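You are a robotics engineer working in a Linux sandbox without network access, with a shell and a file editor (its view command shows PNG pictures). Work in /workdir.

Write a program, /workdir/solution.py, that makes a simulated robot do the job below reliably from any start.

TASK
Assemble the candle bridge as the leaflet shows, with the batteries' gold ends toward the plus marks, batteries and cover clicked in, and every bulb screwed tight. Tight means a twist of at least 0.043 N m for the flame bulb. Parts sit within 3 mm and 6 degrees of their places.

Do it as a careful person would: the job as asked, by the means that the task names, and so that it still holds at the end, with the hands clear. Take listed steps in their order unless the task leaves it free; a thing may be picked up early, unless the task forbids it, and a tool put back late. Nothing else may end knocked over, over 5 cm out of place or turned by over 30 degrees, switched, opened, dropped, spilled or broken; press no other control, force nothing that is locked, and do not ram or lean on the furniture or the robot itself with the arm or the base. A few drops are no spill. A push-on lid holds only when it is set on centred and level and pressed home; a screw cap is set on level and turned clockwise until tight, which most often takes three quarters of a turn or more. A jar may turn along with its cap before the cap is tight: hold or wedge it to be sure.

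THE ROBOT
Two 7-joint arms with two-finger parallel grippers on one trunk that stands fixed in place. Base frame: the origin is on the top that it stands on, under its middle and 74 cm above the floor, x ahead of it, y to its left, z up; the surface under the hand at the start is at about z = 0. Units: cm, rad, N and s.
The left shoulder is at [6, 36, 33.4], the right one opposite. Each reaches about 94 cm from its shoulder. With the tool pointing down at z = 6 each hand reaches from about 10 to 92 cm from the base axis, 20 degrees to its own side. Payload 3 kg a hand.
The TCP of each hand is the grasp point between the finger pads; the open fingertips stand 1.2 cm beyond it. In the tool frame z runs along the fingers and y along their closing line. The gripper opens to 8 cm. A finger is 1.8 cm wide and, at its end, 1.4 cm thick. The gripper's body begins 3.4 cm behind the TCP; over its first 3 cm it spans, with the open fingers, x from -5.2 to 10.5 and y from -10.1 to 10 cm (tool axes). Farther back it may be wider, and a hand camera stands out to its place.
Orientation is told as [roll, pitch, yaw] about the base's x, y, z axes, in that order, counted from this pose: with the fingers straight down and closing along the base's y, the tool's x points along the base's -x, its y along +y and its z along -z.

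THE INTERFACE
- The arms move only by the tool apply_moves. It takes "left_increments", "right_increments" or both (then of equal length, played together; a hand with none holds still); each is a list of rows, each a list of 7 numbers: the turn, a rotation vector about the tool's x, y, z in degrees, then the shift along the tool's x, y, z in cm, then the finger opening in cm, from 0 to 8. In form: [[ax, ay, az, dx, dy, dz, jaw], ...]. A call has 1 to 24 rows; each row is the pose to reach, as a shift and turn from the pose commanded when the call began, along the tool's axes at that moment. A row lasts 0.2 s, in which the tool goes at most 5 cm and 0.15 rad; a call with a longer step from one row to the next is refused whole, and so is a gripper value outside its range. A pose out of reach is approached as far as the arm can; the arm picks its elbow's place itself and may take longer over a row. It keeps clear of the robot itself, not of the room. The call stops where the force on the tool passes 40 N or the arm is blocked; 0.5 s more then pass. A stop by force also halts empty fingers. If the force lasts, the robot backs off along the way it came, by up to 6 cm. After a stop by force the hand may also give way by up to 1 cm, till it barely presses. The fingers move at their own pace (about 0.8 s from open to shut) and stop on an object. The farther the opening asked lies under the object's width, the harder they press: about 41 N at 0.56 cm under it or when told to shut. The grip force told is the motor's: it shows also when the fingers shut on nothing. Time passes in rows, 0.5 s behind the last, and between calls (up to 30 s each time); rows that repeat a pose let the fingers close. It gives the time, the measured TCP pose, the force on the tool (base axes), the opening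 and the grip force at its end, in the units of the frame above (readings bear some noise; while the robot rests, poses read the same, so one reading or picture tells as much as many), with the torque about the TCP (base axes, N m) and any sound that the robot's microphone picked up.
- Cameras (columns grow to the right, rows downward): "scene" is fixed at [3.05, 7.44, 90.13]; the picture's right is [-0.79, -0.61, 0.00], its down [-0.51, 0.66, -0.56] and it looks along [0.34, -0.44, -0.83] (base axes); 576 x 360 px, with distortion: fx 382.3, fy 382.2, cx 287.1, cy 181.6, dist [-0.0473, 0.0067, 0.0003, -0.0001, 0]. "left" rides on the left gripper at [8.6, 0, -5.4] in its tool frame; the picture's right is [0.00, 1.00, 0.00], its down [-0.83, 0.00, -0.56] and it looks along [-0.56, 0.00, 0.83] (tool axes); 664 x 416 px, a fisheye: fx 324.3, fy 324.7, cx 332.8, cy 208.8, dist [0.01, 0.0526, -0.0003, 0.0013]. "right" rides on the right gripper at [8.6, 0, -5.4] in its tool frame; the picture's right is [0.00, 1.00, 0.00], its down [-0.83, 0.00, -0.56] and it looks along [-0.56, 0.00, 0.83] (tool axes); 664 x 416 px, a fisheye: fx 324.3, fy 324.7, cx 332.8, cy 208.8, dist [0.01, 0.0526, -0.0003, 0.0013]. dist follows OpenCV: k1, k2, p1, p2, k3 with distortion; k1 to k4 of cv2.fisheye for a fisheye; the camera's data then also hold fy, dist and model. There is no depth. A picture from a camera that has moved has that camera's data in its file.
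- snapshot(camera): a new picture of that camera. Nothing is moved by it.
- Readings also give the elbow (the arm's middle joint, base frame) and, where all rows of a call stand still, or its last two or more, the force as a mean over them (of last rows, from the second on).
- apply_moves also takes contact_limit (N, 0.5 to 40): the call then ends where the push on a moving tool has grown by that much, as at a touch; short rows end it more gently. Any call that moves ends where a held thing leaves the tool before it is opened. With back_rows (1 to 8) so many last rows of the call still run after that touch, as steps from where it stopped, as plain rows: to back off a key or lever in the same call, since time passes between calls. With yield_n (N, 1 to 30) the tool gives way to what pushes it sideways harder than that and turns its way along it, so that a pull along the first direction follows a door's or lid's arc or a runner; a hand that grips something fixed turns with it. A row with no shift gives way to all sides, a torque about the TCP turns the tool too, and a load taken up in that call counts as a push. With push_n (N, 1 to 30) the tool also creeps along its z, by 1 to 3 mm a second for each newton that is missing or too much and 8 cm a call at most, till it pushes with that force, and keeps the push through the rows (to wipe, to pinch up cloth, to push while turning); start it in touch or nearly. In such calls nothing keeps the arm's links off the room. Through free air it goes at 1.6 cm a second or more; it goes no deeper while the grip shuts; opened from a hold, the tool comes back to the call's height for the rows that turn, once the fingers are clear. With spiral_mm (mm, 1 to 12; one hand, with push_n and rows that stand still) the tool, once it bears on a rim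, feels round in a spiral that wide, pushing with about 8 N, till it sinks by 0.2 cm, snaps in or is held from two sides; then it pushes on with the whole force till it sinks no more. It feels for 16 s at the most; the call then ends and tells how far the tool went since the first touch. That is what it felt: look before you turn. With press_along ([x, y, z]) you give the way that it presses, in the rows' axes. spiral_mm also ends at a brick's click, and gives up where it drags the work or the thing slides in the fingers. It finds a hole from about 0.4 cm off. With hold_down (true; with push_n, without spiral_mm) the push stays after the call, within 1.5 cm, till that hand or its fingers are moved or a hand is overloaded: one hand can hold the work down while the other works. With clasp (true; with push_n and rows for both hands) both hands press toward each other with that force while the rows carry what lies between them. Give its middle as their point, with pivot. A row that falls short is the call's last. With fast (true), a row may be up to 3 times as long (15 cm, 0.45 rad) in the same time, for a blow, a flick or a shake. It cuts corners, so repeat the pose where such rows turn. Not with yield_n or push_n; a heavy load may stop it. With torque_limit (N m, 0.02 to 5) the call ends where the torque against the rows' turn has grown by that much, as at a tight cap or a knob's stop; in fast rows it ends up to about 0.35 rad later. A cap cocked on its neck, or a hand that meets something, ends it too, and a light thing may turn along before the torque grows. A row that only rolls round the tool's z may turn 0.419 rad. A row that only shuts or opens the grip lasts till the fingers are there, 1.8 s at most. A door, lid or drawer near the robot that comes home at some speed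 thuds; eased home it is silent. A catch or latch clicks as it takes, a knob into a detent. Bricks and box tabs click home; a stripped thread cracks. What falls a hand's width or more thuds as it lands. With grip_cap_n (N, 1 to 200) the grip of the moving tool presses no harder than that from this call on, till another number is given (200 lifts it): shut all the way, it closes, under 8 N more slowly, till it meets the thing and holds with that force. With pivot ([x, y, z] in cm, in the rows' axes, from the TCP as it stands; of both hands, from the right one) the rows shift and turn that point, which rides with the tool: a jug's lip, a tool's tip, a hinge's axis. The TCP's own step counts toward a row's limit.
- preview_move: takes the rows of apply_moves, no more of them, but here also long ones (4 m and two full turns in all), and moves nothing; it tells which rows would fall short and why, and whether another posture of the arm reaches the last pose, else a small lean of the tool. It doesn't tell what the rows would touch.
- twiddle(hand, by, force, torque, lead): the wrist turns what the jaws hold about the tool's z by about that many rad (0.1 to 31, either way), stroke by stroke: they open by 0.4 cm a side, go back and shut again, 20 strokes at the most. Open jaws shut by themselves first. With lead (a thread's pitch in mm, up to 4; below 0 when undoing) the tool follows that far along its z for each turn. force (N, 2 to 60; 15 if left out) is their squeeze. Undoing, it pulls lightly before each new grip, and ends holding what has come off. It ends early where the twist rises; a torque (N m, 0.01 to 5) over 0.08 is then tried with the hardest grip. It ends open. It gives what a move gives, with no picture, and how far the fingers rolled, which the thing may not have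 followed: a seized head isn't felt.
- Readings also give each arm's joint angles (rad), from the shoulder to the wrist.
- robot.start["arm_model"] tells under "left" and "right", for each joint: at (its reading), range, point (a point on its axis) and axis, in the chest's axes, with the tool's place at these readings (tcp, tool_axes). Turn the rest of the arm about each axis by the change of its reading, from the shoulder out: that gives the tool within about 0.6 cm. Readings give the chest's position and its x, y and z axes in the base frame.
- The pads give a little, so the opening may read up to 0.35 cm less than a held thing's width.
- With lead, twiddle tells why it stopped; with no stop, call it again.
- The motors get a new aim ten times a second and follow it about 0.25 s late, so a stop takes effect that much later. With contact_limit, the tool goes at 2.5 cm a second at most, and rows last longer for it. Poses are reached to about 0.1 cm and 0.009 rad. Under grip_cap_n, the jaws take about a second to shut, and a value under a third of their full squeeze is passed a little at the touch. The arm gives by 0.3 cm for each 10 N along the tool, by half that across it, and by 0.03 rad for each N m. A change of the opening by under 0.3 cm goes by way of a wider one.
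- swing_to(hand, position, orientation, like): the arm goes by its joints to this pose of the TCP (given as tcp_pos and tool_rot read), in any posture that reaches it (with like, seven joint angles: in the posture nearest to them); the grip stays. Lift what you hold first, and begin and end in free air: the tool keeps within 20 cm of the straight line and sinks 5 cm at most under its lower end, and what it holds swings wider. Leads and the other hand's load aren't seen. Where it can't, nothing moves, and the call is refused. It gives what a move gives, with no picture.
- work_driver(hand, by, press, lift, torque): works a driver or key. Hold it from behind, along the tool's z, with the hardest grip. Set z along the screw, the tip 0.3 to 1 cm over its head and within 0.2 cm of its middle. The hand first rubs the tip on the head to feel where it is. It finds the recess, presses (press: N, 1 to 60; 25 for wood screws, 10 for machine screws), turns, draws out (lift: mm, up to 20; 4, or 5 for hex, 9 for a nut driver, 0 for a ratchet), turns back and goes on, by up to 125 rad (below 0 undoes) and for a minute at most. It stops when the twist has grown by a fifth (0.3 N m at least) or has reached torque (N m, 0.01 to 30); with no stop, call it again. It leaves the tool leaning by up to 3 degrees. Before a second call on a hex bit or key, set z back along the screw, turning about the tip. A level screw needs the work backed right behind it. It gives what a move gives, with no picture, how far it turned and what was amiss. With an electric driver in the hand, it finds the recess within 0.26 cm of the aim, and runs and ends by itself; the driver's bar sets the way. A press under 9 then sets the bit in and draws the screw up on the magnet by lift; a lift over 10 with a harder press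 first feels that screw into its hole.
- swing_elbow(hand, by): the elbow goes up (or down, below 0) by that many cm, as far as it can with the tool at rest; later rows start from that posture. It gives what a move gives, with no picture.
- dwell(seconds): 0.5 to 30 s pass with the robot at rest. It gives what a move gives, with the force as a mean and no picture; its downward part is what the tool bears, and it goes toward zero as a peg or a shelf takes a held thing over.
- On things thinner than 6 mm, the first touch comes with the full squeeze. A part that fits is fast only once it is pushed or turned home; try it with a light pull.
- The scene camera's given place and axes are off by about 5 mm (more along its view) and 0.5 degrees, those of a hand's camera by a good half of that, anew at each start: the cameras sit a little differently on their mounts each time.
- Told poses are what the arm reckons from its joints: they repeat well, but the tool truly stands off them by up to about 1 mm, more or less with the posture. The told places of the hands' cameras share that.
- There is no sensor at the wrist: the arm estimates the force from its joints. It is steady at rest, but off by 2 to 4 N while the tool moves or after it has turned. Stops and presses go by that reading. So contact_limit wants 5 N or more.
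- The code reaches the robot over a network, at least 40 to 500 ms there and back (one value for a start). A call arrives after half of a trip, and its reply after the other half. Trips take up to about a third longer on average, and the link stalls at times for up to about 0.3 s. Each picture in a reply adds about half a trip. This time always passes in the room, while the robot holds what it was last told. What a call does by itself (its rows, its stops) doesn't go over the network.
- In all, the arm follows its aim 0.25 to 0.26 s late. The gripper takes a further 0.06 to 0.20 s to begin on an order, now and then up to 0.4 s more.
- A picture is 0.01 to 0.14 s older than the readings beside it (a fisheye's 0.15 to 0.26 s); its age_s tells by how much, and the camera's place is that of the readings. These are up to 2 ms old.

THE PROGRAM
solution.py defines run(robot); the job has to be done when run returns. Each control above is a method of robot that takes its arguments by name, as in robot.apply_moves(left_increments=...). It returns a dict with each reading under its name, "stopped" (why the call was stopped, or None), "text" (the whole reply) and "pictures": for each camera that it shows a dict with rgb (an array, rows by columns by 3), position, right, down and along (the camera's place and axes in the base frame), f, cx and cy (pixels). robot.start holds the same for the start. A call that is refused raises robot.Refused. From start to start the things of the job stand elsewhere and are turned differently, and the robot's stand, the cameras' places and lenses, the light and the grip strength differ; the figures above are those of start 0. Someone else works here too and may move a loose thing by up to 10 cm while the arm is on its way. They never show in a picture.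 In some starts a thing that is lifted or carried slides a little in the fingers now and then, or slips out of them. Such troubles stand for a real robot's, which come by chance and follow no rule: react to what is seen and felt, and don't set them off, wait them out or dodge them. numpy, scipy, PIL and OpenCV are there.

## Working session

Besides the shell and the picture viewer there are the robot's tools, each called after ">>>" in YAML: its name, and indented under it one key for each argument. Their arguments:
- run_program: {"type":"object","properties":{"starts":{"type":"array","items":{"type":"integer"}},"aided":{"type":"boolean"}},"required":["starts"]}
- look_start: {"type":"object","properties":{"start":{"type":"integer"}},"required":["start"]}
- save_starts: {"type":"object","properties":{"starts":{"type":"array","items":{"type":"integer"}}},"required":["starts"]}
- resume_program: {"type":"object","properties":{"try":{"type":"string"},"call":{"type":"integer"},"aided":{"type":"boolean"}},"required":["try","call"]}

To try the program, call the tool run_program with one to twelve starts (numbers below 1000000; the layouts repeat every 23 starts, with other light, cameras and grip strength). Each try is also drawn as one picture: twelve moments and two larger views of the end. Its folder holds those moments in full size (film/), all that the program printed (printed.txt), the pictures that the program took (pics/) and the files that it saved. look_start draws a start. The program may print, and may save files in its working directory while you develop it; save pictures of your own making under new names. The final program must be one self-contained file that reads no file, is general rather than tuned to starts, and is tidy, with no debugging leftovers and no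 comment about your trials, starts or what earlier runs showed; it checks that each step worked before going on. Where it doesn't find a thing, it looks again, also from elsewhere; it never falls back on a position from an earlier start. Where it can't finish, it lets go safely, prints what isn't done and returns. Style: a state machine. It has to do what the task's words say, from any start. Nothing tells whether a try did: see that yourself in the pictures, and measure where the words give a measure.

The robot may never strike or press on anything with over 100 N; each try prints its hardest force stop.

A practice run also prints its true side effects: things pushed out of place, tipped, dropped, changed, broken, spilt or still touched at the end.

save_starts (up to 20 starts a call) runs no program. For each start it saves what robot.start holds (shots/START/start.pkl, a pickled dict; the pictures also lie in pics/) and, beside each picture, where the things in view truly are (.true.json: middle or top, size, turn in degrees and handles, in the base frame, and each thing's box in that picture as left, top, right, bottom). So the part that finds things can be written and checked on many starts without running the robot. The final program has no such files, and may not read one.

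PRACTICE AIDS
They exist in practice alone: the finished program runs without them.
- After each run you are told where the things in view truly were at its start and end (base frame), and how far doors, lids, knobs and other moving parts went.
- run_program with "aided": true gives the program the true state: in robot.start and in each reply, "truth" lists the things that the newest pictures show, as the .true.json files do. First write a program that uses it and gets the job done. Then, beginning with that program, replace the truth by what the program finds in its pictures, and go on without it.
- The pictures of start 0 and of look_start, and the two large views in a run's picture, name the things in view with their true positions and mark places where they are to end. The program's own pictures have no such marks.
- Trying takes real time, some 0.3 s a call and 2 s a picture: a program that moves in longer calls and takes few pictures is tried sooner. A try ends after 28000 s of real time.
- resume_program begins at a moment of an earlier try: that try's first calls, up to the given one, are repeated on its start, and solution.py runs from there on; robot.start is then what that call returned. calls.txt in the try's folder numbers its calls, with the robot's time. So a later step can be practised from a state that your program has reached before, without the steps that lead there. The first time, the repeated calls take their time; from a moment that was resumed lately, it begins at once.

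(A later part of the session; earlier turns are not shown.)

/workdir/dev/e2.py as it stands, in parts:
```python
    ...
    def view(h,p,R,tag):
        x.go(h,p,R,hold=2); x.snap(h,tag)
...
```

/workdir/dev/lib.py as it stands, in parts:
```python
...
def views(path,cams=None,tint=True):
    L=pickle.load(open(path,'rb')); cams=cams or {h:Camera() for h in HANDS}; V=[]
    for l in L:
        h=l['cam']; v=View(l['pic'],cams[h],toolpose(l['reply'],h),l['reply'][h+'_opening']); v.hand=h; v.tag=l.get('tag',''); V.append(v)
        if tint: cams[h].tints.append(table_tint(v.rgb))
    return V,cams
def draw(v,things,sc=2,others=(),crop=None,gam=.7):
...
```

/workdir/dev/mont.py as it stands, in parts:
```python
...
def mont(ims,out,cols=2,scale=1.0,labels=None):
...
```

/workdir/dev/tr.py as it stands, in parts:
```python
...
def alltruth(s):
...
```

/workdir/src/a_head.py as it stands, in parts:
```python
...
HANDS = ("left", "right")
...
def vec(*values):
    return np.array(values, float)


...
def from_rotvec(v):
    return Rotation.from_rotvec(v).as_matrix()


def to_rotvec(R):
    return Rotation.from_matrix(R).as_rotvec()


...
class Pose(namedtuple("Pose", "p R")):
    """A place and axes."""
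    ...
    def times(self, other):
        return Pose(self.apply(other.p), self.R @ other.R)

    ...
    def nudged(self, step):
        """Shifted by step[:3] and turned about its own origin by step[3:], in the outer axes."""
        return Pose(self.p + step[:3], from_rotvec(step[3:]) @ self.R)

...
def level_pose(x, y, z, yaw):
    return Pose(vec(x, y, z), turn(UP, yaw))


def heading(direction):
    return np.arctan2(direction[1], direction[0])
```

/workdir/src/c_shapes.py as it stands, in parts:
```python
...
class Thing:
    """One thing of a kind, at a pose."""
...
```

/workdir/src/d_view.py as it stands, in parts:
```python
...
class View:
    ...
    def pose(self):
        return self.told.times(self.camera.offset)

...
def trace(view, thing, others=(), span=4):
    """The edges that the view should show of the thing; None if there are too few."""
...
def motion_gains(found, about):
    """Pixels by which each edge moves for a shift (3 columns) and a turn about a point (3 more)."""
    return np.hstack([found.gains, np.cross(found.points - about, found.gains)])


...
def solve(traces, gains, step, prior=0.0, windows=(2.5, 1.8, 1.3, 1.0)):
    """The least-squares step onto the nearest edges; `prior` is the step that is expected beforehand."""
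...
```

```bash
cd /workdir && cat src/c_shapes.py src/c2_hand.py src/d_view.py
```

```text
# ---------------------------------------------------------------- shapes

class Solid:
    """A convex body of one colour, with points along its edges and over its faces."""

    def __init__(self, corners, colour=None, spacing=0.5):
        corners = np.asarray(corners, float)
        hull = ConvexHull(corners)
        self.colour = colour
        self.corners = corners[hull.vertices]
        self.planes = np.unique(hull.equations.round(5) + 0.0, axis=0)
        normals = hull.equations[:, :3]
        edges = []
        for face, neighbours in enumerate(hull.neighbors):
            for other in neighbours[(neighbours > face) & (normals[neighbours] @ normals[face] < 0.9999)]:
                a, b = corners[np.intersect1d(hull.simplices[face], hull.simplices[other])]
                count = max(1, round(norm(b - a) / spacing))
                edges += [[a + (b - a) * (i + 0.5) / count, unit(b - a), normals[face], normals[other]]
                          for i in range(count)]
        self.edges = np.array(edges)
        triangles = corners[hull.simplices]
        areas = norm(np.cross(triangles[:, 1] - triangles[:, 0], triangles[:, 2] - triangles[:, 0])) / 2
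        count = int(areas.sum() / spacing ** 2) + 1
        faces = np.searchsorted(np.cumsum(areas), (np.arange(count) + 0.5) * areas.sum() / count)
        shares = np.random.default_rng(0).dirichlet([1, 1, 1], count)
        self.skin = np.stack([np.einsum("nk,nkj->nj", shares, triangles[faces]), normals[faces]], 1)

    def distance(self, points):
        """How far the points lie outside, at the least; below zero inside."""
        return (points @ self.planes[:, :3].T + self.planes[:, 3]).max(-1)

    def hides(self, points, eye, margin):
        """Whether the body, grown by the margin, stands between each point and the eye."""
        outside = points @ self.planes[:, :3].T + self.planes[:, 3] - margin
        rate = (eye - points) @ self.planes[:, :3].T + 1e-12
        crossing = -outside / rate
        return np.where(rate < 0, crossing, 0).max(-1) < np.where(rate > 0, crossing, 1).min(-1)


def box(xs, ys, zs, colour=None, spacing=0.5):
    return Solid(list(itertools.product(xs, ys, zs)), colour, spacing)


def lathe(profile, colour=None, at=(0.0, 0.0), spacing=0.35, sides=24):
    """A round body along z, from pairs of height and radius."""
    angles = np.arange(sides) * 2 * np.pi / sides
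    return Solid([[at[0] + r * np.cos(a), at[1] + r * np.sin(a), z] for z, r in profile for a in angles], colour, spacing)


def rod(radius, low, high, colour=None, **options):
    return lathe([(low, radius), (high, radius)], colour, **options)


class Kind:
    """The shape of a sort of thing, in its own frame; z is the axis of the round ones."""

    def __init__(self, name, solids, is_round=False):
        self.name, self.solids, self.is_round = name, solids, is_round
        self.corners = np.concatenate([solid.corners for solid in solids])
        self.radius = norm(self.corners).max()
        self.edges = np.concatenate([solid.edges for solid in solids])
        self.edge_colours = np.concatenate([[solid.colour or ""] * len(solid.edges) for solid in solids])
        self.skin = np.concatenate([solid.skin for solid in solids])
        self.skin_colours = np.concatenate([[solid.colour or ""] * len(solid.skin) for solid in solids])


class Thing:
    """One thing of a kind, at a pose."""

    def __init__(self, kind, pose):
        self.kind, self.pose = kind, pose

    @property
    def axis(self):
        return self.pose.R[:, 2]

    @property
    def foot(self):
        return self.pose.apply(self.kind.corners)[:, 2].min()

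    def distance(self, points, within=4.0):
        """Distance of the points from the thing, told only up to `within`."""
        local = self.pose.local(points)
        result = np.full(local.shape[:-1], within)
        near = np.all((local > self.kind.corners.min(0) - within) & (local < self.kind.corners.max(0) + within), -1)
        if near.any():
            result[near] = np.minimum(within, np.min([solid.distance(local[near]) for solid in self.kind.solids], 0))
        return result

    def hides(self, points, eye, margin=0.0):
        rays, middle = unit(points - eye), self.pose.p - eye
        near = norm(np.cross(rays, middle)) < self.kind.radius + margin
        hidden = np.zeros(len(points), bool)
        if near.any():
            local, eye = self.pose.local(points[near]), self.pose.local(eye)
            hidden[near] = np.any([solid.hides(local, eye, margin) for solid in self.kind.solids], 0)
        return hidden


# The bridge's frame: x toward the plus marks, y from the battery box toward the posts, z up from the table.
POSTS = [vec(x, 3.5, 14.8 - 2.2 * abs(x) / 6) for x in (-12, 12, -6, 6, 0)]
POST_LENGTH = 7.0
BOX_Y = -3.5

BRIDGE = Kind("bridge", [
    box((-16, 16), (-6.5, 6.5), (0, 1.2), "white", 0.8),
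    box((-5.8, 5.8), (BOX_Y - 1.6, BOX_Y + 1.6), (1.2, 2.2), "black"),
    *[box((x - 0.2, x + 0.2), (BOX_Y - 1.3, BOX_Y + 1.3), (2.2, 3.0), "black") for x in (-5.6, 0, 5.6)],
    *[box((x - 3, x + 3), (1, 6), (1.2, top - POST_LENGTH), "white", 0.8) for x, _, top in POSTS],
    *[rod(0.7, top - POST_LENGTH, top - 1.2, at=(x, y), spacing=0.7, sides=16) for x, y, top in POSTS],
    *[rod(0.7, top - 1.2, top, "gold", at=(x, y), spacing=0.5, sides=16) for x, y, top in POSTS]])
BATTERY = Kind("battery", [rod(1.3, -2.5, 1.0, "green"), rod(1.3, 1.0, 2.5, "gold")], True)
COVER = Kind("cover", [box((-6.2, 6.2), (-2, 2), (-1.55, 1.55), "blue"),
                       box((-6.0, 6.0), (-0.5, 0.5), (1.5, 1.58), "gold")])
RING = Kind("drip ring", [rod(2.0, -0.55, 0.55, "gold", sides=32), rod(0.87, -0.57, 0.57)], True)
SLEEVE = Kind("sleeve", [rod(1.1, -2.9, 2.9, "red"), rod(0.85, -2.92, 2.92)], True)
BULB = Kind("bulb", [lathe([(-1.6, 0.5), (-1.0, 0.88), (-0.3, 1.0), (0.5, 0.9), (1.5, 0.55), (2.6, 0.06)], "amber",
                           spacing=0.3, sides=16),
                     rod(0.43, -2.6, -1.6, sides=12)], True)

# One finger, with the face of its pad at y = 0.
FINGER = [box((-0.9, 0.9), (0, 1.45), (-0.55, 1.2)),
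          Solid([[x, y, z] for x in (-1.0, 1.0) for y, z in ((0.9, -0.5), (1.5, -0.5), (1.9, -2.2), (2.7, -2.0))]),
          box((-1.05, 1.05), (0.8, 2.7), (-3.4, -2.0))]


# ---------------------------------------------------------------- pictures

# Hue (degrees) and saturation of each colour once the table's tint is taken out: none, full, full, none.
COLOURS = {
    "red": ((-16, -8, 9, 15), (0.35, 0.48, 1.0, 1.1)),
    "gold": ((37, 40.5, 60, 75), (0.2, 0.33, 1.0, 1.1)),
    "amber": ((33.5, 36, 40.5, 43), (0.25, 0.36, 0.6, 0.72)),
    "wood": ((20, 24, 35, 37), (0.18, 0.26, 0.7, 0.8)),
    "warm": ((-16, -8, 60, 75), (0.25, 0.38, 1.0, 1.1)),
    "green": ((115, 130, 156, 168), (0.25, 0.34, 1.0, 1.1)),
    "blue": ((222, 229, 245, 260), (0.12, 0.2, 1.0, 1.1)),
    "mat": ((95, 120, 165, 185), (0.08, 0.14, 1.0, 1.1)),
    "blue mat": ((200, 212, 240, 255), (0.12, 0.18, 1.0, 1.1)),
    "grey": ((-50, -45, 325, 330), (-0.2, -0.1, 0.14, 0.22)),
}
PAD_DEPTH = (-0.55, 1.2)
PAD_HALF_WIDTH = 0.88
PAD_BACK = 0.95


def ramp(values, corners):
    return np.interp(values, corners, (0, 1, 1, 0)).astype(np.float32)


def table_tint(rgb):
    """The colour of the bright, nearly grey surface that fills most of a picture."""
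    pixels = rgb[:int(0.67 * len(rgb)):4, ::4].reshape(-1, 3) + 1.0
    logs = np.log(pixels)
    tints = logs - logs.mean(1, keepdims=True)
    bright = (pixels.mean(1) >= np.median(pixels.mean(1))) & (pixels.max(1) < 250)
    tint = np.zeros(3)
    for width in (0.3, 0.08):
        alike = bright & (norm(tints - tint) < width)
        if alike.any():
            tint = np.median(tints[alike], 0)
    return tint


class Camera:
    """What has been learnt about a hand's camera: its tint, and how it sits off its told place."""

    def __init__(self):
        self.tints = []
        self.offset = Pose(np.zeros(3), np.eye(3))


class View:
    """A picture from a hand's fisheye camera."""

    def __init__(self, picture, camera, tool, opening):
        self.camera, self.tool, self.opening = camera, tool, opening
        self.rgb = picture["rgb"]
        u, _, vt = np.linalg.svd(np.array([picture["right"], picture["down"], picture["along"]]).T)
        self.told = Pose(vec(*picture["position"]), u @ vt)
        self.focal, self.centre = vec(picture["f"], picture["fy"]), vec(picture["cx"], picture["cy"])
        angles = np.linspace(0, 1.6, 800)
        self.lens = angles, angles * np.polyval([*picture["dist"][::-1], 1], angles ** 2)
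        self.smooth = cv2.GaussianBlur(self.rgb.astype(np.float32), (0, 0), 0.8)
        self.maps = {}

    @property
    def pose(self):
        return self.told.times(self.camera.offset)

    def project(self, points):
        q = self.pose.local(points)
        off_axis = norm(q[..., :2]) + 1e-9
        bent = np.interp(np.arctan2(off_axis, q[..., 2]), *self.lens)
        return q[..., :2] * (bent / off_axis)[..., None] * self.focal + self.centre

    def on_level(self, pixels, z):
        """Where the rays of the pixels meet a level plane."""
        m = (pixels - self.centre) / self.focal
        angle = np.interp(norm(m), *self.lens[::-1])[..., None]
        rays = np.concatenate([unit(m) * np.sin(angle), np.cos(angle)], -1) @ self.pose.R.T
        return self.pose.p + rays * (z - self.pose.p[2]) / np.minimum(rays[..., 2:], -0.05)

    def colour(self, name):
        """How much each pixel is of the named colour, from 0 to 1."""
        if name not in self.maps:
            self.maps[name] = self.paint(name)
        return self.maps[name]

    def paint(self, name):
        if name == "open":
            return self.past_fingers()
        if name == "hsv":
            hsv = cv2.cvtColor(self.smooth * np.exp(-np.median(self.camera.tints, 0)).astype(np.float32), cv2.COLOR_RGB2HSV)
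            hsv[..., 0] = (hsv[..., 0] + 40) % 360 - 40
            hsv[..., 2] /= np.percentile(hsv[::4, ::4, 2], 85)
            return hsv
        hue, saturation, value = np.moveaxis(self.colour("hsv"), -1, 0)
        if name == "glare":
            return ramp(self.smooth[..., :2].min(-1), (232, 246, 300, 301))
        if name == "black":
            return ramp(value, (-2, -1, 0.33, 0.48)) * ramp(saturation, (-2, -1, 0.14, 0.24))
        if name == "white":
            return ramp(value, (0.35, 0.5, 9, 10)) * self.colour("grey")
        hues, saturations = COLOURS[name]
        share = ramp(hue, hues) * ramp(saturation, saturations)
        return np.maximum(share, 0.8 * self.colour("glare")) if name in ("gold", "warm") else share

    def past_fingers(self):
        """1 where the picture shows the room, 0 where it shows the gripper."""
        height, width = self.rgb.shape[:2]
        mask = np.ones((height, width), np.uint8)
        for side, solid in itertools.product((1, -1), FINGER):
            corners = (solid.corners + vec(0, self.opening / 2, 0)) * vec(1, side, 1)
            cv2.fillConvexPoly(mask, cv2.convexHull(self.project(self.tool.apply(corners)).round().astype(np.int32)), 0)
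        palm = self.project(self.tool.apply([[2.0, y, -3.4] for y in np.linspace(-10, 10, 21)]))
        cv2.fillPoly(mask, [np.vstack([palm, [[width + 99, height + 99], [-99, height + 99]]]).astype(np.int32)], 0)
        return cv2.erode(mask, np.ones((7, 7), np.uint8), borderValue=0).astype(np.float32)

    @staticmethod
    def sample(image, pixels):
        flat = pixels.reshape(-1, 2).astype(np.float32)
        padded = np.pad(flat, ((0, -len(flat) % 512 or 512), (0, 0))).reshape(-1, 512, 2)
        values = cv2.remap(image, padded, None, cv2.INTER_LINEAR)
        return values.reshape(-1, *image.shape[2:])[:len(flat)].reshape(*pixels.shape[:-1], *image.shape[2:])

    def colour_at(self, name, points):
        return self.sample(self.colour(name), self.project(points))

    def colours_at(self, names, pixels):
        """Each row of pixels is looked up in its own colour."""
        shares = np.zeros(pixels.shape[:-1])
        for name in set(names) - {""}:
            shares[names == name] = self.sample(self.colour(name), pixels[names == name])
        return shares

    def shows(self, points, others=(), margin=0.1):
        visible = self.colour_at("open", points) > 0.5
        for other in others:
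            visible[visible] = ~other.hides(points[visible], self.pose.p, margin)
        return visible


# ---------------------------------------------------------------- fitting shapes to pictures

class Trace:
    """The contrast that a picture has across edges expected at `points`, up to `span` pixels either way."""

    def __init__(self, view, points, tangents, outward, colours, span):
        self.view, self.points = view, points
        pixels = view.project(points)
        slopes = (view.project(points[:, None] + 0.01 * np.eye(3)) - pixels[:, None]) / 0.01
        along = unit(np.einsum("nk,nkj->nj", tangents, slopes))
        normals = along[:, ::-1] * vec(1, -1)
        normals *= np.where(dot(np.einsum("nkj,nj->nk", slopes, normals), outward) < 0, -1, 1)[:, None]
        self.gains = np.einsum("nkj,nj->nk", slopes, normals)
        self.pixels, self.normals, self.span = pixels, normals, span
        offsets = np.arange(-span - 2, span + 2.1, 0.5)
        lines = pixels[:, None] + offsets[:, None] * normals[:, None]
        profile = sum(view.sample(view.smooth, lines + aside * along[:, None]) for aside in (-1, 0, 1)) / 3
        change = profile[:, 6:-2] - profile[:, 2:-6]
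        brightness = change.mean(-1, keepdims=True)
        slope = norm(0.6 * brightness + 1.5 * (change - brightness))
        contrast = slope / (profile[:, 4:-4].mean(-1) + 60)
        share = view.colours_at(colours, lines)
        self.drop = share[:, :-8] - share[:, 8:]
        self.strength = contrast / (contrast + 0.12) * (1 + 0.7 * self.drop)
        self.offsets = offsets[4:-4]
        before, middle, after = slope[:, :-2], slope[:, 1:-1], slope[:, 2:]
        self.peaks = np.where((middle > before) & (middle >= after), self.strength[:, 1:-1], 0)
        self.places = self.offsets[1:-1] + np.clip(0.25 * (before - after) / np.minimum(before - 2 * middle + after, -1e-6), -0.5, 0.5)

    def match(self, expected, window):
        """The place and strength of the best edge near each expected offset."""
        merit = self.peaks * np.exp(-0.5 * ((self.places - expected[:, None]) / window) ** 2)
        best = np.arange(len(merit)), merit.argmax(1)
        return self.places[best], np.where(merit[best] > 0.01, self.peaks[best], 0)

    def support(self, expected):
        """The mean strength at the expected offsets, for each row of them."""
        columns = np.clip(np.rint(2 * (expected + self.span)).astype(int), 0, len(self.offsets) - 1)
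        return self.strength[np.arange(len(self.points)), columns].mean(-1)


def trace(view, thing, others=(), span=4):
    """The edges that the view should show of the thing; None if there are too few."""
    eye = view.pose.p
    points, tangents, first, second = np.moveaxis(thing.kind.edges @ thing.pose.R.T, 1, 0)
    points = points + thing.pose.p
    toward = unit(eye - points)
    facing = dot(first, toward) > 0, dot(second, toward) > 0
    outline = facing[0] != facing[1]
    chosen = (outline | (facing[0] & (dot(first, second) < 0.5))) & (norm(np.cross(tangents, toward)) > 0.3)
    chosen[chosen] = view.shows(points[chosen], others)
    chosen[chosen] = ~thing.hides(points[chosen], eye, -0.03)
    if chosen.sum() < 8:
        return None
    colours = np.where(outline, thing.kind.edge_colours, "")
    return Trace(view, points[chosen], tangents[chosen], (first + second)[chosen], colours[chosen], span)


def motion_gains(found, about):
    """Pixels by which each edge moves for a shift (3 columns) and a turn about a point (3 more)."""
    return np.hstack([found.gains, np.cross(found.points - about, found.gains)])


def search(traces, gains, rounds=4, count=600):
    """The step, in units of its spread, that lays the edges on the most contrast."""
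    random = np.random.default_rng(0)
    best = np.zeros(gains[0].shape[1])
    weights = unit(np.array([len(found.points) for found in traces], float)) ** 2
    for width in 0.45 ** np.arange(rounds):
        steps = best + width * np.vstack([np.zeros_like(best), random.normal(size=(count, len(best)))])
        merit = sum(weight * found.support(steps @ gain.T) for weight, found, gain in zip(weights, traces, gains))
        best = steps[np.argmax(merit - 0.003 * dot(steps, steps))]
    return best


def solve(traces, gains, step, prior=0.0, windows=(2.5, 1.8, 1.3, 1.0)):
    """The least-squares step onto the nearest edges; `prior` is the step that is expected beforehand."""
    gain = np.vstack(gains)
    for window in windows:
        places, strengths = np.hstack([found.match(g @ step, window) for found, g in zip(traces, gains)])
        weights = 4 * strengths ** 2 / (1 + ((places - gain @ step) / (0.5 * window)) ** 2)
        step = np.linalg.solve(gain.T * weights @ gain + np.eye(len(step)), gain.T * weights @ places + prior)
    return step


def fit(thing, views, spread, others=(), span=8, rough=True):
    """Moves the thing onto its edges in the views; `spread` is how far it may be off in shift and turn."""
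    spread = vec(*spread)
    moved = np.zeros(6)
    for reach in ((span, 4) if rough else (4, 3)):
        traces = [found for found in (trace(view, thing, others, reach) for view in views) if found]
        if not traces:
            return False
        gains = [motion_gains(found, thing.pose.p) * spread for found in traces]
        step = solve(traces, gains, search(traces, gains) if rough else np.zeros(6), -moved)
        thing.pose = thing.pose.nudged(step * spread)
        moved, rough = moved + step, False
    return True
```

```bash
cd /workdir && cat dev/lib.py dev/xl.py dev/mk.sh dev/e4.py dev/showlog.py dev/tr.py dev/sl.py; ls runs
```

```text
import sys,glob,pickle,time,json; sys.path.insert(0,'/workdir/dev')
for f in sorted(glob.glob('/workdir/src/*.py'),key=lambda f:f.split('/')[-1].replace('_','0')): exec(compile(open(f).read(),f,'exec'))
from mont import mont
from showlog import logpath
from tr import alltruth
np.set_printoptions(precision=3,suppress=True,linewidth=170)
def toolpose(r,h): return Pose(vec(*r[h+'_tcp_pos']),Rotation.from_euler('xyz',r[h+'_tool_rot']).as_matrix()@TOOL_DOWN)
def views(path,cams=None,tint=True):
    L=pickle.load(open(path,'rb')); cams=cams or {h:Camera() for h in HANDS}; V=[]
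    for l in L:
        h=l['cam']; v=View(l['pic'],cams[h],toolpose(l['reply'],h),l['reply'][h+'_opening']); v.hand=h; v.tag=l.get('tag',''); V.append(v)
        if tint: cams[h].tints.append(table_tint(v.rgb))
    return V,cams
def draw(v,things,sc=2,others=(),crop=None,gam=.7):
    im=cv2.resize((255*(v.rgb[:,:,::-1]/255.)**gam).astype(np.uint8),None,fx=sc,fy=sc,interpolation=cv2.INTER_CUBIC)
    for t in things:
        f=t if isinstance(t,Trace) else trace(v,t,[o for o in others if o is not t],3)
        if not f: continue
        pl,st=f.match(np.zeros(len(f.points)),1.)
        for p,e,s in zip(f.pixels,pl,st): cv2.circle(im,tuple(np.round(((p+.5)*sc-.5)*8).astype(int).tolist()),8,(0,255,0) if abs(e)<.6 and s>.15 else (0,0,255),-1,cv2.LINE_AA,3)
    if crop: im=im[crop[1]*sc:crop[3]*sc,crop[0]*sc:crop[2]*sc]
    return im
import pickle,time
class X:
    def __init__(s,robot):
        s.r=robot; s.last=robot.start; s.jaw={h:8. for h in HANDS}; s.log=[]; s.n=0
    def pose(s,h): return Pose(np.array(s.last[h+'_tcp_pos'],float),Rotation.from_euler('xyz',s.last[h+'_tool_rot']).as_matrix()@TOOL_DOWN)
    def tell(s,h,tag):
        L=s.last; s.n+=1
        ex=[l for l in L['text'].split('\n') if not l.startswith(('left_','right_','chest','clock','left joints','right joints','stops so','stopped in'))]
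        print(f"#{s.n} {tag} t={L['clock']} p={L[h+'_tcp_pos']} r={L[h+'_tool_rot']} F={L[h+'_contact_force']} T={L[h+'_ft_torque']} o={L[h+'_opening']} g={L[h+'_gripper_force']} {(L['stopped'] or '')[:75]} {ex or ''}")
    def go(s,h,*poses,jaw=None,step=4.,hold=0,tag='',**kw):
        if jaw is not None: s.jaw[h]=jaw
        a=s.pose(h); seq=[]
        for b in poses:
            d,ang=a.gap(b); n=max(1,int(np.ceil(d/step)),int(np.ceil(ang/.13)))
            seq+=[a.toward(b,(i+1)/n) for i in range(n)]; a=b
        seq+=[a]*hold
        while seq:
            ch,seq=seq[:24],seq[24:]; inv=s.pose(h).inverse(); rows=[]
            for b in ch:
                t=inv.times(b); rows.append([*np.degrees(to_rotvec(t.R)).tolist(),*t.p.tolist(),s.jaw[h]])
            s.last=s.r.apply_moves(**{h+'_increments':rows},**kw)
            s.tell(h,f"{tag} err={np.round(s.pose(h).p-ch[-1].p,2)}")
            if s.last['stopped'] or 'out of reach' in s.last['text']: break
        return s.last
    def still(s,h,jaw=None,n=1,tag='',**kw):
        if jaw is not None: s.jaw[h]=jaw
        s.last=s.r.apply_moves(**{h+'_increments':[[0,0,0,0,0,0,s.jaw[h]]]*n},**kw); s.tell(h,tag); return s.last
    def swing(s,h,P):
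        s.last=s.r.swing_to(hand=h,position=P.p.tolist(),orientation=Rotation.from_matrix(P.R@TOOL_DOWN).as_euler('xyz').tolist()); s.tell(h,'swing')
    def snap(s,h,tag=''):
        r=s.r.snapshot(camera=h); s.n+=1; print(f'#{s.n} snap {len(s.log)} {tag}',[l for l in r['text'].split('\n') if 'heard' in l] or '')
        s.log.append(dict(tag=tag,cam=h,pic=dict(r['pictures'][h]),reply={k:v for k,v in s.last.items() if k not in('pictures','truth')},truth=r.get('truth')))
        pickle.dump(s.log,open('log.pkl','wb')); return r
def T(p,yaw=0,pitch=0,roll=0): return Pose(np.array(p,float),tool_axes(*np.radians([yaw,pitch,roll])))
#!/bin/bash
cd /workdir; cat src/a_head.py src/b_kin.py dev/xl.py "$@" > solution.py
import pickle,time
def rpy(R): return Rotation.from_matrix(R@TOOL_DOWN).as_euler('xyz').tolist()
def run(robot):
    d=robot.start; ch=Pose(np.array(d['chest position']),np.array(d['chest axes']).T)
    A={h:Arm(d['arm_model'][h],ch) for h in HANDS}
    y0=(d['left_tcp_pos'][1]+d['right_tcp_pos'][1])/2
    log=[]; rest={'left':[0,0,0,2.1,0,1,0],'right':[0,0,0,2.1,0,1,0]}
    def swing(h,p,R):
        a=A[h]; l=np.linspace(a.low[6],a.high[6],200); Q,M=a.postures(np.array(p,float),R,l)
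        c=np.where(M>.1,Q[...,2]**2+.5*Q[...,4]**2+.05*Q[...,0]**2,99); i=np.unravel_index(c.argmin(),c.shape)
        try: return robot.swing_to(hand=h,position=list(map(float,p)),orientation=rpy(R),like=Q[i].tolist())
        except robot.Refused as e: print('refused',h,p,e,c[i])
    park={'left':([32,68,42],tool_axes(.6)),'right':([32,-68,42],tool_axes(-.6))}
    views={'left':[],'right':[]}
    for x,pitch,ys in ((55,.3,(40,14,-14,-40)),(33,.58,(-38,-13,13,38))):
        for y in ys:
            h='left' if y0+y>0 else 'right'
            if y==max(ys) and y0+y>-12: h='left'
            s=A[h].shoulder; yaw=np.clip(heading(vec(x,y0+y)-s[:2]),-.7,.7)
            views[h].append(([x,y0+y,42 if x<40 else 40],tool_axes(yaw,pitch)))
    for h,o in (('left','right'),('right','left')):
        swing(o,*park[o])
        for p,R in views[h]:
            r=swing(h,p,R)
            if r is None: continue
            s=robot.snapshot(camera=h)
            log.append(dict(cam=h,pic=dict(s['pictures'][h]),reply={k:v for k,v in r.items() if k not in('pictures','truth')},truth=s.get('truth')))
    pickle.dump(log,open('log.pkl','wb'))
import sys,pickle; sys.path.insert(0,'/workdir/dev')
from mont import mont
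import glob
def logpath(s): return glob.glob(f'/workdir/runs/00[67]_start{s}/log.pkl')[0]
if __name__=='__main__':
    L=pickle.load(open(logpath(int(sys.argv[1])),'rb'))
    mont([l['pic']['rgb'][:,:,::-1] for l in L],'/workdir/v/a.png',2,1.0,[l['cam']+str([int(v) for v in l['pic']['position']]) for l in L])
import sys,pickle,json,glob; sys.path.insert(0,'/workdir/dev')
from showlog import logpath
import numpy as np
def alltruth(s):
    th={}
    def add(T):
        if isinstance(T,dict): T=T.get('things',[])
        for t in T or []:
            for k in list(th):
                if k[0]==t['name'] and np.abs(np.subtract(k[1],t['centre'])).max()<.35: break
            else: th[(t['name'],tuple(t['centre']))]=t
    for c in ['scene','left','right']: add(json.load(open(f'/workdir/shots/{s}/pics/000_{c}.true.json')))
    for l in pickle.load(open(logpath(s),'rb')): add(l['truth'])
    return sorted(th.values(),key=lambda t:t['name'])
if __name__=='__main__':
    for t in alltruth(int(sys.argv[1])): print(t['name'],t['centre'],t['size'],t['yaw'],t['tilt'],{k:v for k,v in t.items() if k not in('name','centre','size','yaw','tilt','box','foot_top_z')})
    names={}
    for s in range(23):
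        for t in alltruth(s): names.setdefault((t['name'],tuple(t['size'])),[]).append(s)
    for k,v in names.items(): print(k,len(v))
import sys,pickle; sys.path.insert(0,'/workdir/dev')
from mont import mont
import numpy as np
run=sys.argv[1]; L=pickle.load(open(f'/workdir/runs/{run}/log.pkl','rb'))
x0,y0,x1,y1=map(int,sys.argv[2].split(',')); sc=float(sys.argv[3]); cols=int(sys.argv[4]); I=list(map(int,sys.argv[5:])) or range(len(L))
mont([(255*(L[i]['pic']['rgb'][y0:y1,x0:x1,::-1]/255.)**.8).astype(np.uint8) for i in I],'/workdir/v/a.png',cols,sc,[f"{i} {L[i]['tag']}" for i in I])
for i in I:
    T=L[i].get('truth') or []
    if len(T)<16: print(i,[(t['name'][-6:],t['centre'],t['yaw'],t['tilt']) for t in T if 'batt' in t['name'] or t['centre'][2]>3.5])
003_start21
004_start11
005_start21
006_start0
006_start1
006_start10
006_start11
006_start2
006_start3
006_start4
006_start5
006_start6
006_start7
006_start8
006_start9
007_start12
007_start13
007_start14
007_start15
007_start16
007_start17
007_start18
007_start19
007_start20
007_start21
007_start22
008_start20
009_start20
010_start20
011_start20
012_start20
013_start20
014_start20
015_start15
015_start20
015_start3
```

```bash
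cd /workdir && cat dev/e11.py dev/t7.py dev/t3.py dev/ortho.py dev/mont.py; python3 dev/sl.py 015_start20 0,0,664,416 0.75 3 0 1 2 3 4 5 6 7 8 | head -3; python3 dev/tr.py 20 | head -60
```

```text
def run(robot):
    x=X(robot); b=[t for t in robot.start['truth'] if t['name']=='candle bridge'][0]; c=np.array(b['centre'][:2])
    park={'left':T([32,68,42],34),'right':T([32,-68,42],-34)}
    for h,o in (('left','right'),('right','left')):
        x.swing(o,park[o]); s=np.array([6,36 if h=='left' else -36]); y0=np.degrees(heading(c-s))
        P=T([*c,32],y0); ch=Pose(np.array(robot.start['chest position']),np.array(robot.start['chest axes']).T); a=Arm(robot.start['arm_model'][h],ch)
        Q,M=a.postures(P.p,P.R,np.array([0.])); i=np.argmin(np.where(M[:,0]>0,abs(Q[:,0,2])+abs(Q[:,0,4]),99))
        x.last=robot.swing_to(hand=h,position=P.p.tolist(),orientation=Rotation.from_matrix(P.R@TOOL_DOWN).as_euler('xyz').tolist(),like=Q[i,0].tolist())
        for z,ys,jaw in ((24,(-140,-70,0,70,140),8),(18,(105,35,-35,-105),None)):
            for k,y in enumerate(ys):
                x.go(h,T([*c,z],y0+y-(1 if y>0 else -1)*60),T([*c,z],y0+y),jaw=jaw or (0,3)[k%2],hold=4); x.snap(h,str(y))
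        x.go(h,T([*c,32],y0),jaw=8)
exec(open('/workdir/dev/lib.py').read())
V,cams=views(logpath(20))
W,_=views('runs/009_start20/log.pkl',cams,False)
b=Thing(BRIDGE,level_pose(33.3,-.1,0,np.radians(-95)))
ims=[]
for v in (W[4],W[9]):
    t=time.time(); fit(b,[v],(.3,.3,.3,.005,.005,.01),span=12); print(time.time()-t,b.pose.p,np.degrees(to_rotvec(b.pose.R)))
    im=draw(v,[b]); m=cv2.resize(v.colour('open'),None,fx=2,fy=2)<.5; im[m]=im[m]*.7+(60,0,0); ims.append(im)
mont(ims,'v/a.png',1)
exec(open('/workdir/src/a_head.py').read()); exec(open('/workdir/src/b_kin.py').read())
import pickle, json, time
def arms(d):
    ch=Pose(np.array(d['chest position']),np.array(d['chest axes']).T)
    return {h:Arm(d['arm_model'][h],ch) for h in HANDS}
def truth(s):
    th={}
    for c in ['scene','left','right']:
        for t in json.load(open(f'/workdir/shots/{s}/pics/000_{c}.true.json'))['things']: th[(t['name'],tuple(t['centre']))]=t
    return list(th.values())
if __name__=='__main__':
    d=pickle.load(open('shots/0/start.pkl','rb')); A=arms(d)
    rng=np.random.default_rng(0)
    for h in HANDS:
        a=A[h]; q=rng.uniform(a.low,a.high,(1000,7)); q[:,3]=rng.uniform(.6,3,1000)
        P,ax,p,R=a.joints(q); t=time.time(); Q,M=a.postures(p,R,q[:,6]); t=time.time()-t
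        e=np.abs(Q-q).max(-1).min(0); print(h,np.percentile(e,[50,90,99]),t)
    yaws=np.radians(np.arange(-180,180,15)); 
    def best(a,p,pitch=0):
        R=np.array([tool_axes(y,pitch) for y in yaws])[:,None]
        l=np.linspace(a.low[6],a.high[6],60)[None,:]
        Q,M=a.postures(np.array(p,float),R,l); return M.max()
    for z in (1.3,5,12,20):
        print('z',z,' '.join('%d:%.2f'%(r,best(A['right'],[6+r,-36,z])) for r in (10,13,16,19,22,25,28,31,34,70,74,77,80,83)))
    for s in range(23):
        T=truth(s); b=[t for t in T if t['name']=='candle bridge'][0]; B=level_pose(*b['centre'][:2],0,np.radians(b['yaw']))
        pts=[B.apply([x,3.5,z]) for x,z in zip((-12,-6,0,6,12),(10.4,12.6,14.8,12.6,10.4))]+[B.apply([0,-3.5,4])]
        print(s,'L',[int(norm(p[:2]-[6,36])) for p in pts],'R',[int(norm(p[:2]-[6,-36])) for p in pts],
          [(t['name'][-4:],int(norm(np.array(t['centre'][:2])-[6,36])),int(norm(np.array(t['centre'][:2])-[6,-36]))) for t in T if t is not b and not any(29<norm(np.array(t['centre'][:2])-[6,y])<76 for y in (36,-36))])
import sys,pickle; sys.path.insert(0,'/workdir/dev')
from cam import *
from mont import mont
from showlog import logpath
def ortho(s,ppc=7,z=1.0):
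    L=pickle.load(open(logpath(s),'rb')); d=pickle.load(open(f'/workdir/shots/{s}/start.pkl','rb'))
    y0=(d['left_tcp_pos'][1]+d['right_tcp_pos'][1])/2
    xs=np.arange(76,-8,-1/ppc); ys=np.arange(y0+52,y0-52,-1/ppc)
    P=np.stack(np.broadcast_arrays(xs[:,None],ys[None,:],z),-1)
    best=np.full(P.shape[:2],-1.); out=np.zeros(P.shape[:2]+(3,),np.uint8)
    for l in L:
        c=Cam(l['pic']); uv=c.proj(P).astype(np.float32)
        ok=(uv[...,0]>2)&(uv[...,0]<661)&(uv[...,1]>2)&((uv[...,1]<285)|((uv[...,1]<380)&(abs(uv[...,0]-333)<105)))
        v=P-c.p; sc=np.where(ok,-v[...,2]/np.linalg.norm(v,axis=-1),-1)
        im=cv2.remap(c.rgb[:,:,::-1],uv[...,0],uv[...,1],cv2.INTER_CUBIC)
        m=sc>best; out[m]=im[m]; best[m]=sc[m]
    for x in range(0,71,10): cv2.putText(out,str(x),(0,int((76-x)*ppc)+4),0,.4,(255,0,255),1)
    for y in range(-100,101,10): cv2.putText(out,str(y),(int((ys[0]-y)*ppc)-8,10),0,.4,(255,0,255),1)
    return out
if __name__=='__main__':
    S=list(map(int,sys.argv[1:])); mont([ortho(s) for s in S],'/workdir/v/a.png',2,1,S)
import sys, cv2, numpy as np
def mont(ims,out,cols=2,scale=1.0,labels=None):
    o=[]
    for i,im in enumerate(ims):
        im=cv2.resize(im,None,fx=scale,fy=scale,interpolation=cv2.INTER_CUBIC) if scale!=1 else im.copy()
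        if labels: cv2.putText(im,str(labels[i]),(4,16),0,.55,(0,0,255),2)
        o.append(im)
    H=max(i.shape[0] for i in o); W=max(i.shape[1] for i in o)
    o=[cv2.copyMakeBorder(i,0,H-i.shape[0],0,W-i.shape[1],0) for i in o]
    while len(o)%cols: o.append(np.zeros_like(o[0]))
    cv2.imwrite(out,np.vstack([np.hstack(o[i:i+cols]) for i in range(0,len(o),cols)]))
if __name__=='__main__':
    out,cols,scale=sys.argv[1],int(sys.argv[2]),float(sys.argv[3])
    mont([cv2.imread(f) for f in sys.argv[4:]],out,cols,scale,[f.split('/')[-1] for f in sys.argv[4:]])
candle bridge [33.3, -0.1, 7.4] [32.0, 13.0, 14.8] -95.0 0 {}
candle sleeve [20.0, 40.8, 2.9] [2.2, 2.2, 5.8] 65.0 0 {}
candle sleeve [25.8, 40.0, 2.9] [2.2, 2.2, 5.8] 0.0 0 {}
candle sleeve [17.3, 2.6, 2.9] [2.2, 2.2, 5.8] -104.0 0 {}
candle sleeve [15.8, 8.8, 2.9] [2.2, 2.2, 5.8] 81.0 0 {}
candle sleeve [22.6, 9.2, 2.9] [2.2, 2.2, 5.8] 5.0 0 {}
drip ring [22.1, 38.8, 0.6] [4.0, 4.0, 1.1] -163.0 0 {}
drip ring [21.3, 17.0, 0.6] [4.0, 4.0, 1.1] 3.0 0 {}
drip ring [46.8, -1.6, 0.6] [4.0, 4.0, 1.1] 148.0 0 {}
drip ring [32.2, 35.7, 0.6] [4.0, 4.0, 1.1] -150.0 0 {}
drip ring [43.8, 32.3, 0.6] [4.0, 4.0, 1.1] -14.0 0 {}
flame bulb [9.8, -13.0, 2.6] [2.0, 2.0, 5.2] 119.0 0 {}
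flame bulb [57.1, -21.6, 2.6] [2.0, 2.0, 5.2] -135.0 0 {}
flame bulb [23.3, -30.0, 2.6] [2.0, 2.0, 5.2] -172.0 0 {}
flame bulb [12.5, -19.9, 2.6] [2.0, 2.0, 5.2] -150.0 0 {}
flame bulb [19.9, -9.7, 2.6] [2.0, 2.0, 5.2] -39.0 0 {}
('candle bridge', (32.0, 13.0, 14.8)) 23
('candle sleeve', (2.2, 2.2, 5.8)) 115
('drip ring', (4.0, 4.0, 1.1)) 115
('flame bulb', (2.0, 2.0, 5.2)) 115
('battery', (5.0, 2.6, 2.6)) 10
('battery cover', (12.4, 4.0, 3.1)) 1
```

View /workdir/v/a.png

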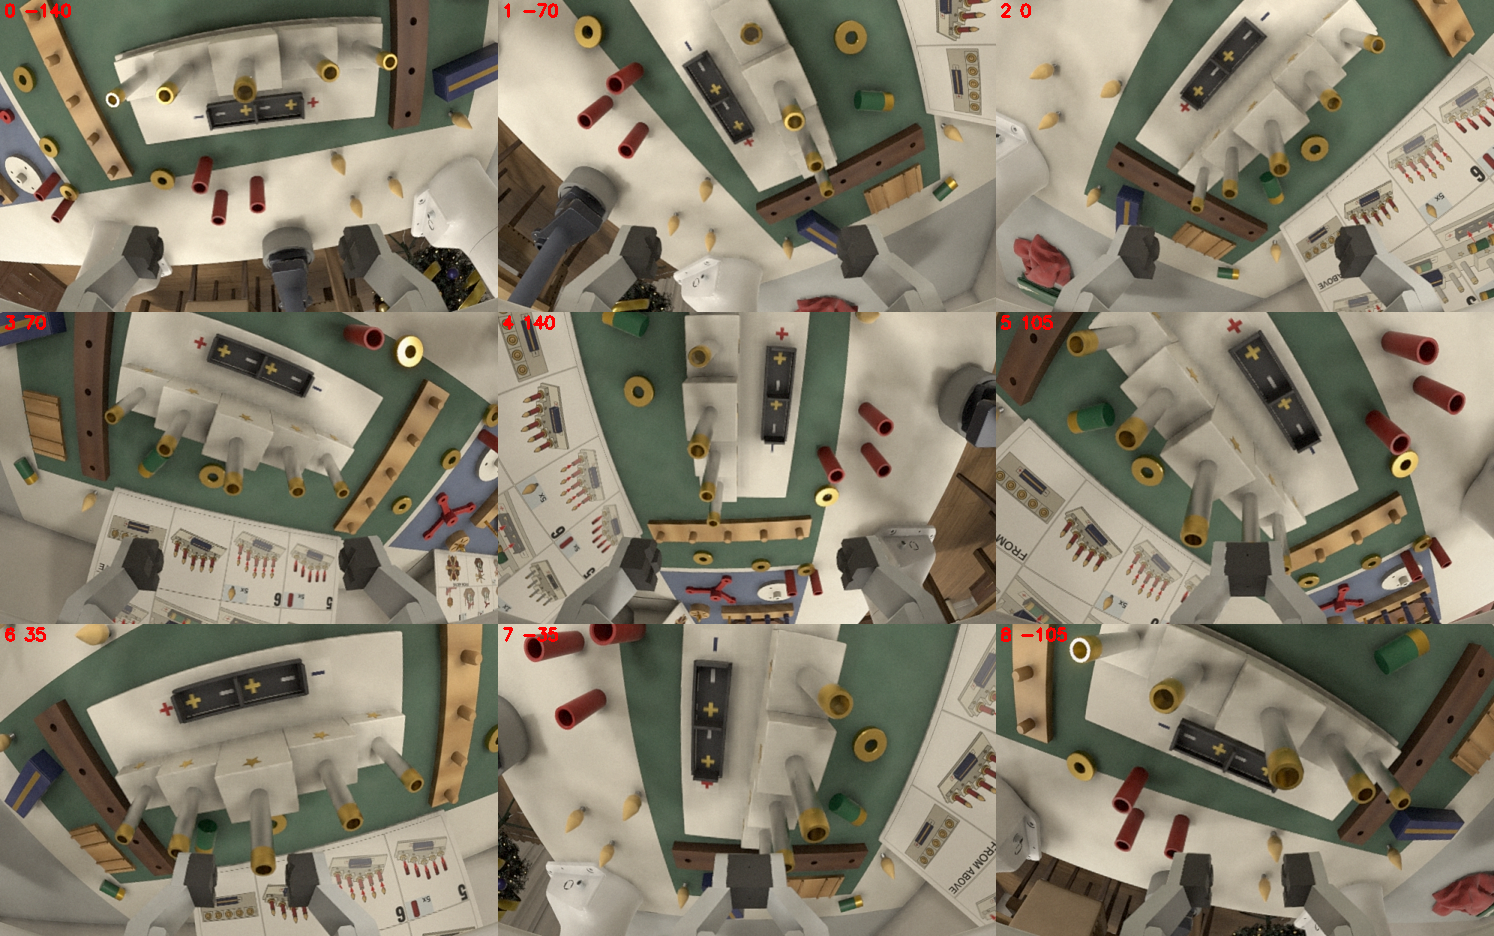

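```bash
cd /workdir && cat > dev/ba.py <<'EOF'
exec(open('/workdir/dev/lib.py').read())
def cam_gains(f):
    g=-motion_gains(f,f.view.pose.p); R=f.view.pose.R
    return np.hstack([g[:,:3]@R,g[:,3:]@R])
def joint(V,cams,b,rounds=(12,6,4,3,3),zs=.1,verbose=True):
    cs=vec(.3,.3,.3,.006,.006,.006); bs=vec(.3,.3,zs,1e-5,1e-5,.02); tot=np.zeros(18)
    for k,span in enumerate(rounds):
        T=[f for f in (trace(v,b,(),span) for v in V) if f]; G=[]
        for f in T:
            g=np.zeros((len(f.points),18)); g[:,:6]=motion_gains(f,b.pose.p)*bs; i=6+6*HANDS.index(f.view.hand); g[:,i:i+6]=cam_gains(f)*cs; G.append(g)
        st=solve(T,G,np.zeros(18),-tot,windows=(8,6,4,3,2) if k==0 else (2,1.4,1.))
        tot+=st; b.pose=b.pose.nudged(st[:6]*bs)
        for i,h in enumerate(HANDS):
            s=st[6+6*i:12+6*i]*cs; cams[h].offset=cams[h].offset.times(Pose(s[:3],from_rotvec(s[3:])))
    if verbose:
        print('bridge',b.pose.p,np.degrees(heading(b.pose.R[:,0])))
        for h in HANDS: print(h,cams[h].offset.p,np.degrees(to_rotvec(cams[h].offset.R)))
def load(s):
    V,cams=views(f'runs/015_start{s}/log.pkl')
    t=[t for t in alltruth(s) if t['name']=='candle bridge'][0]; print(s,t['centre'],t['yaw'])
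    b=Thing(BRIDGE,level_pose(*t['centre'][:2],0,np.radians(t['yaw'])))
    joint(V,cams,b); return V,cams,b
if __name__=='__main__':
    D=[load(s) for s in (20,3,15)]
    pickle.dump([({h:tuple(c[h].offset) for h in HANDS},tuple(b.pose)) for V,c,b in D],open('dev/ba.pkl','wb'))
    V,c,b=D[0]
    mont([draw(V[6],[b],3,crop=(100,0,560,340))],'v/a.png',1)
EOF
python3 dev/ba.py
```

```text
20 [33.3, -0.1, 7.4] -95.0
bridge [33.271 -0.217 -0.106] -95.52460674970919
left [-0.007 -0.164  0.503] [-0.387 -0.263  0.905]
right [ 0.022 -0.034  0.219] [-0.212 -0.52   0.809]
3 [36.3, -9.2, 7.4] -86.0
bridge [36.358 -9.12  -0.012] -85.15152376918527
left [ 0.29  -0.327 -0.053] [-0.168 -0.06  -0.107]
right [ 0.274  0.141 -0.052] [-0.122  0.239 -0.206]
15 [33.3, 1.5, 7.4] -90.0
bridge [33.302  1.499  0.109] -89.71529815627467
left [-0.253  0.002 -0.228] [-0.025  0.378 -0.068]
right [-0.134  0.075 -0.385] [-0.073  0.304 -0.075]
```

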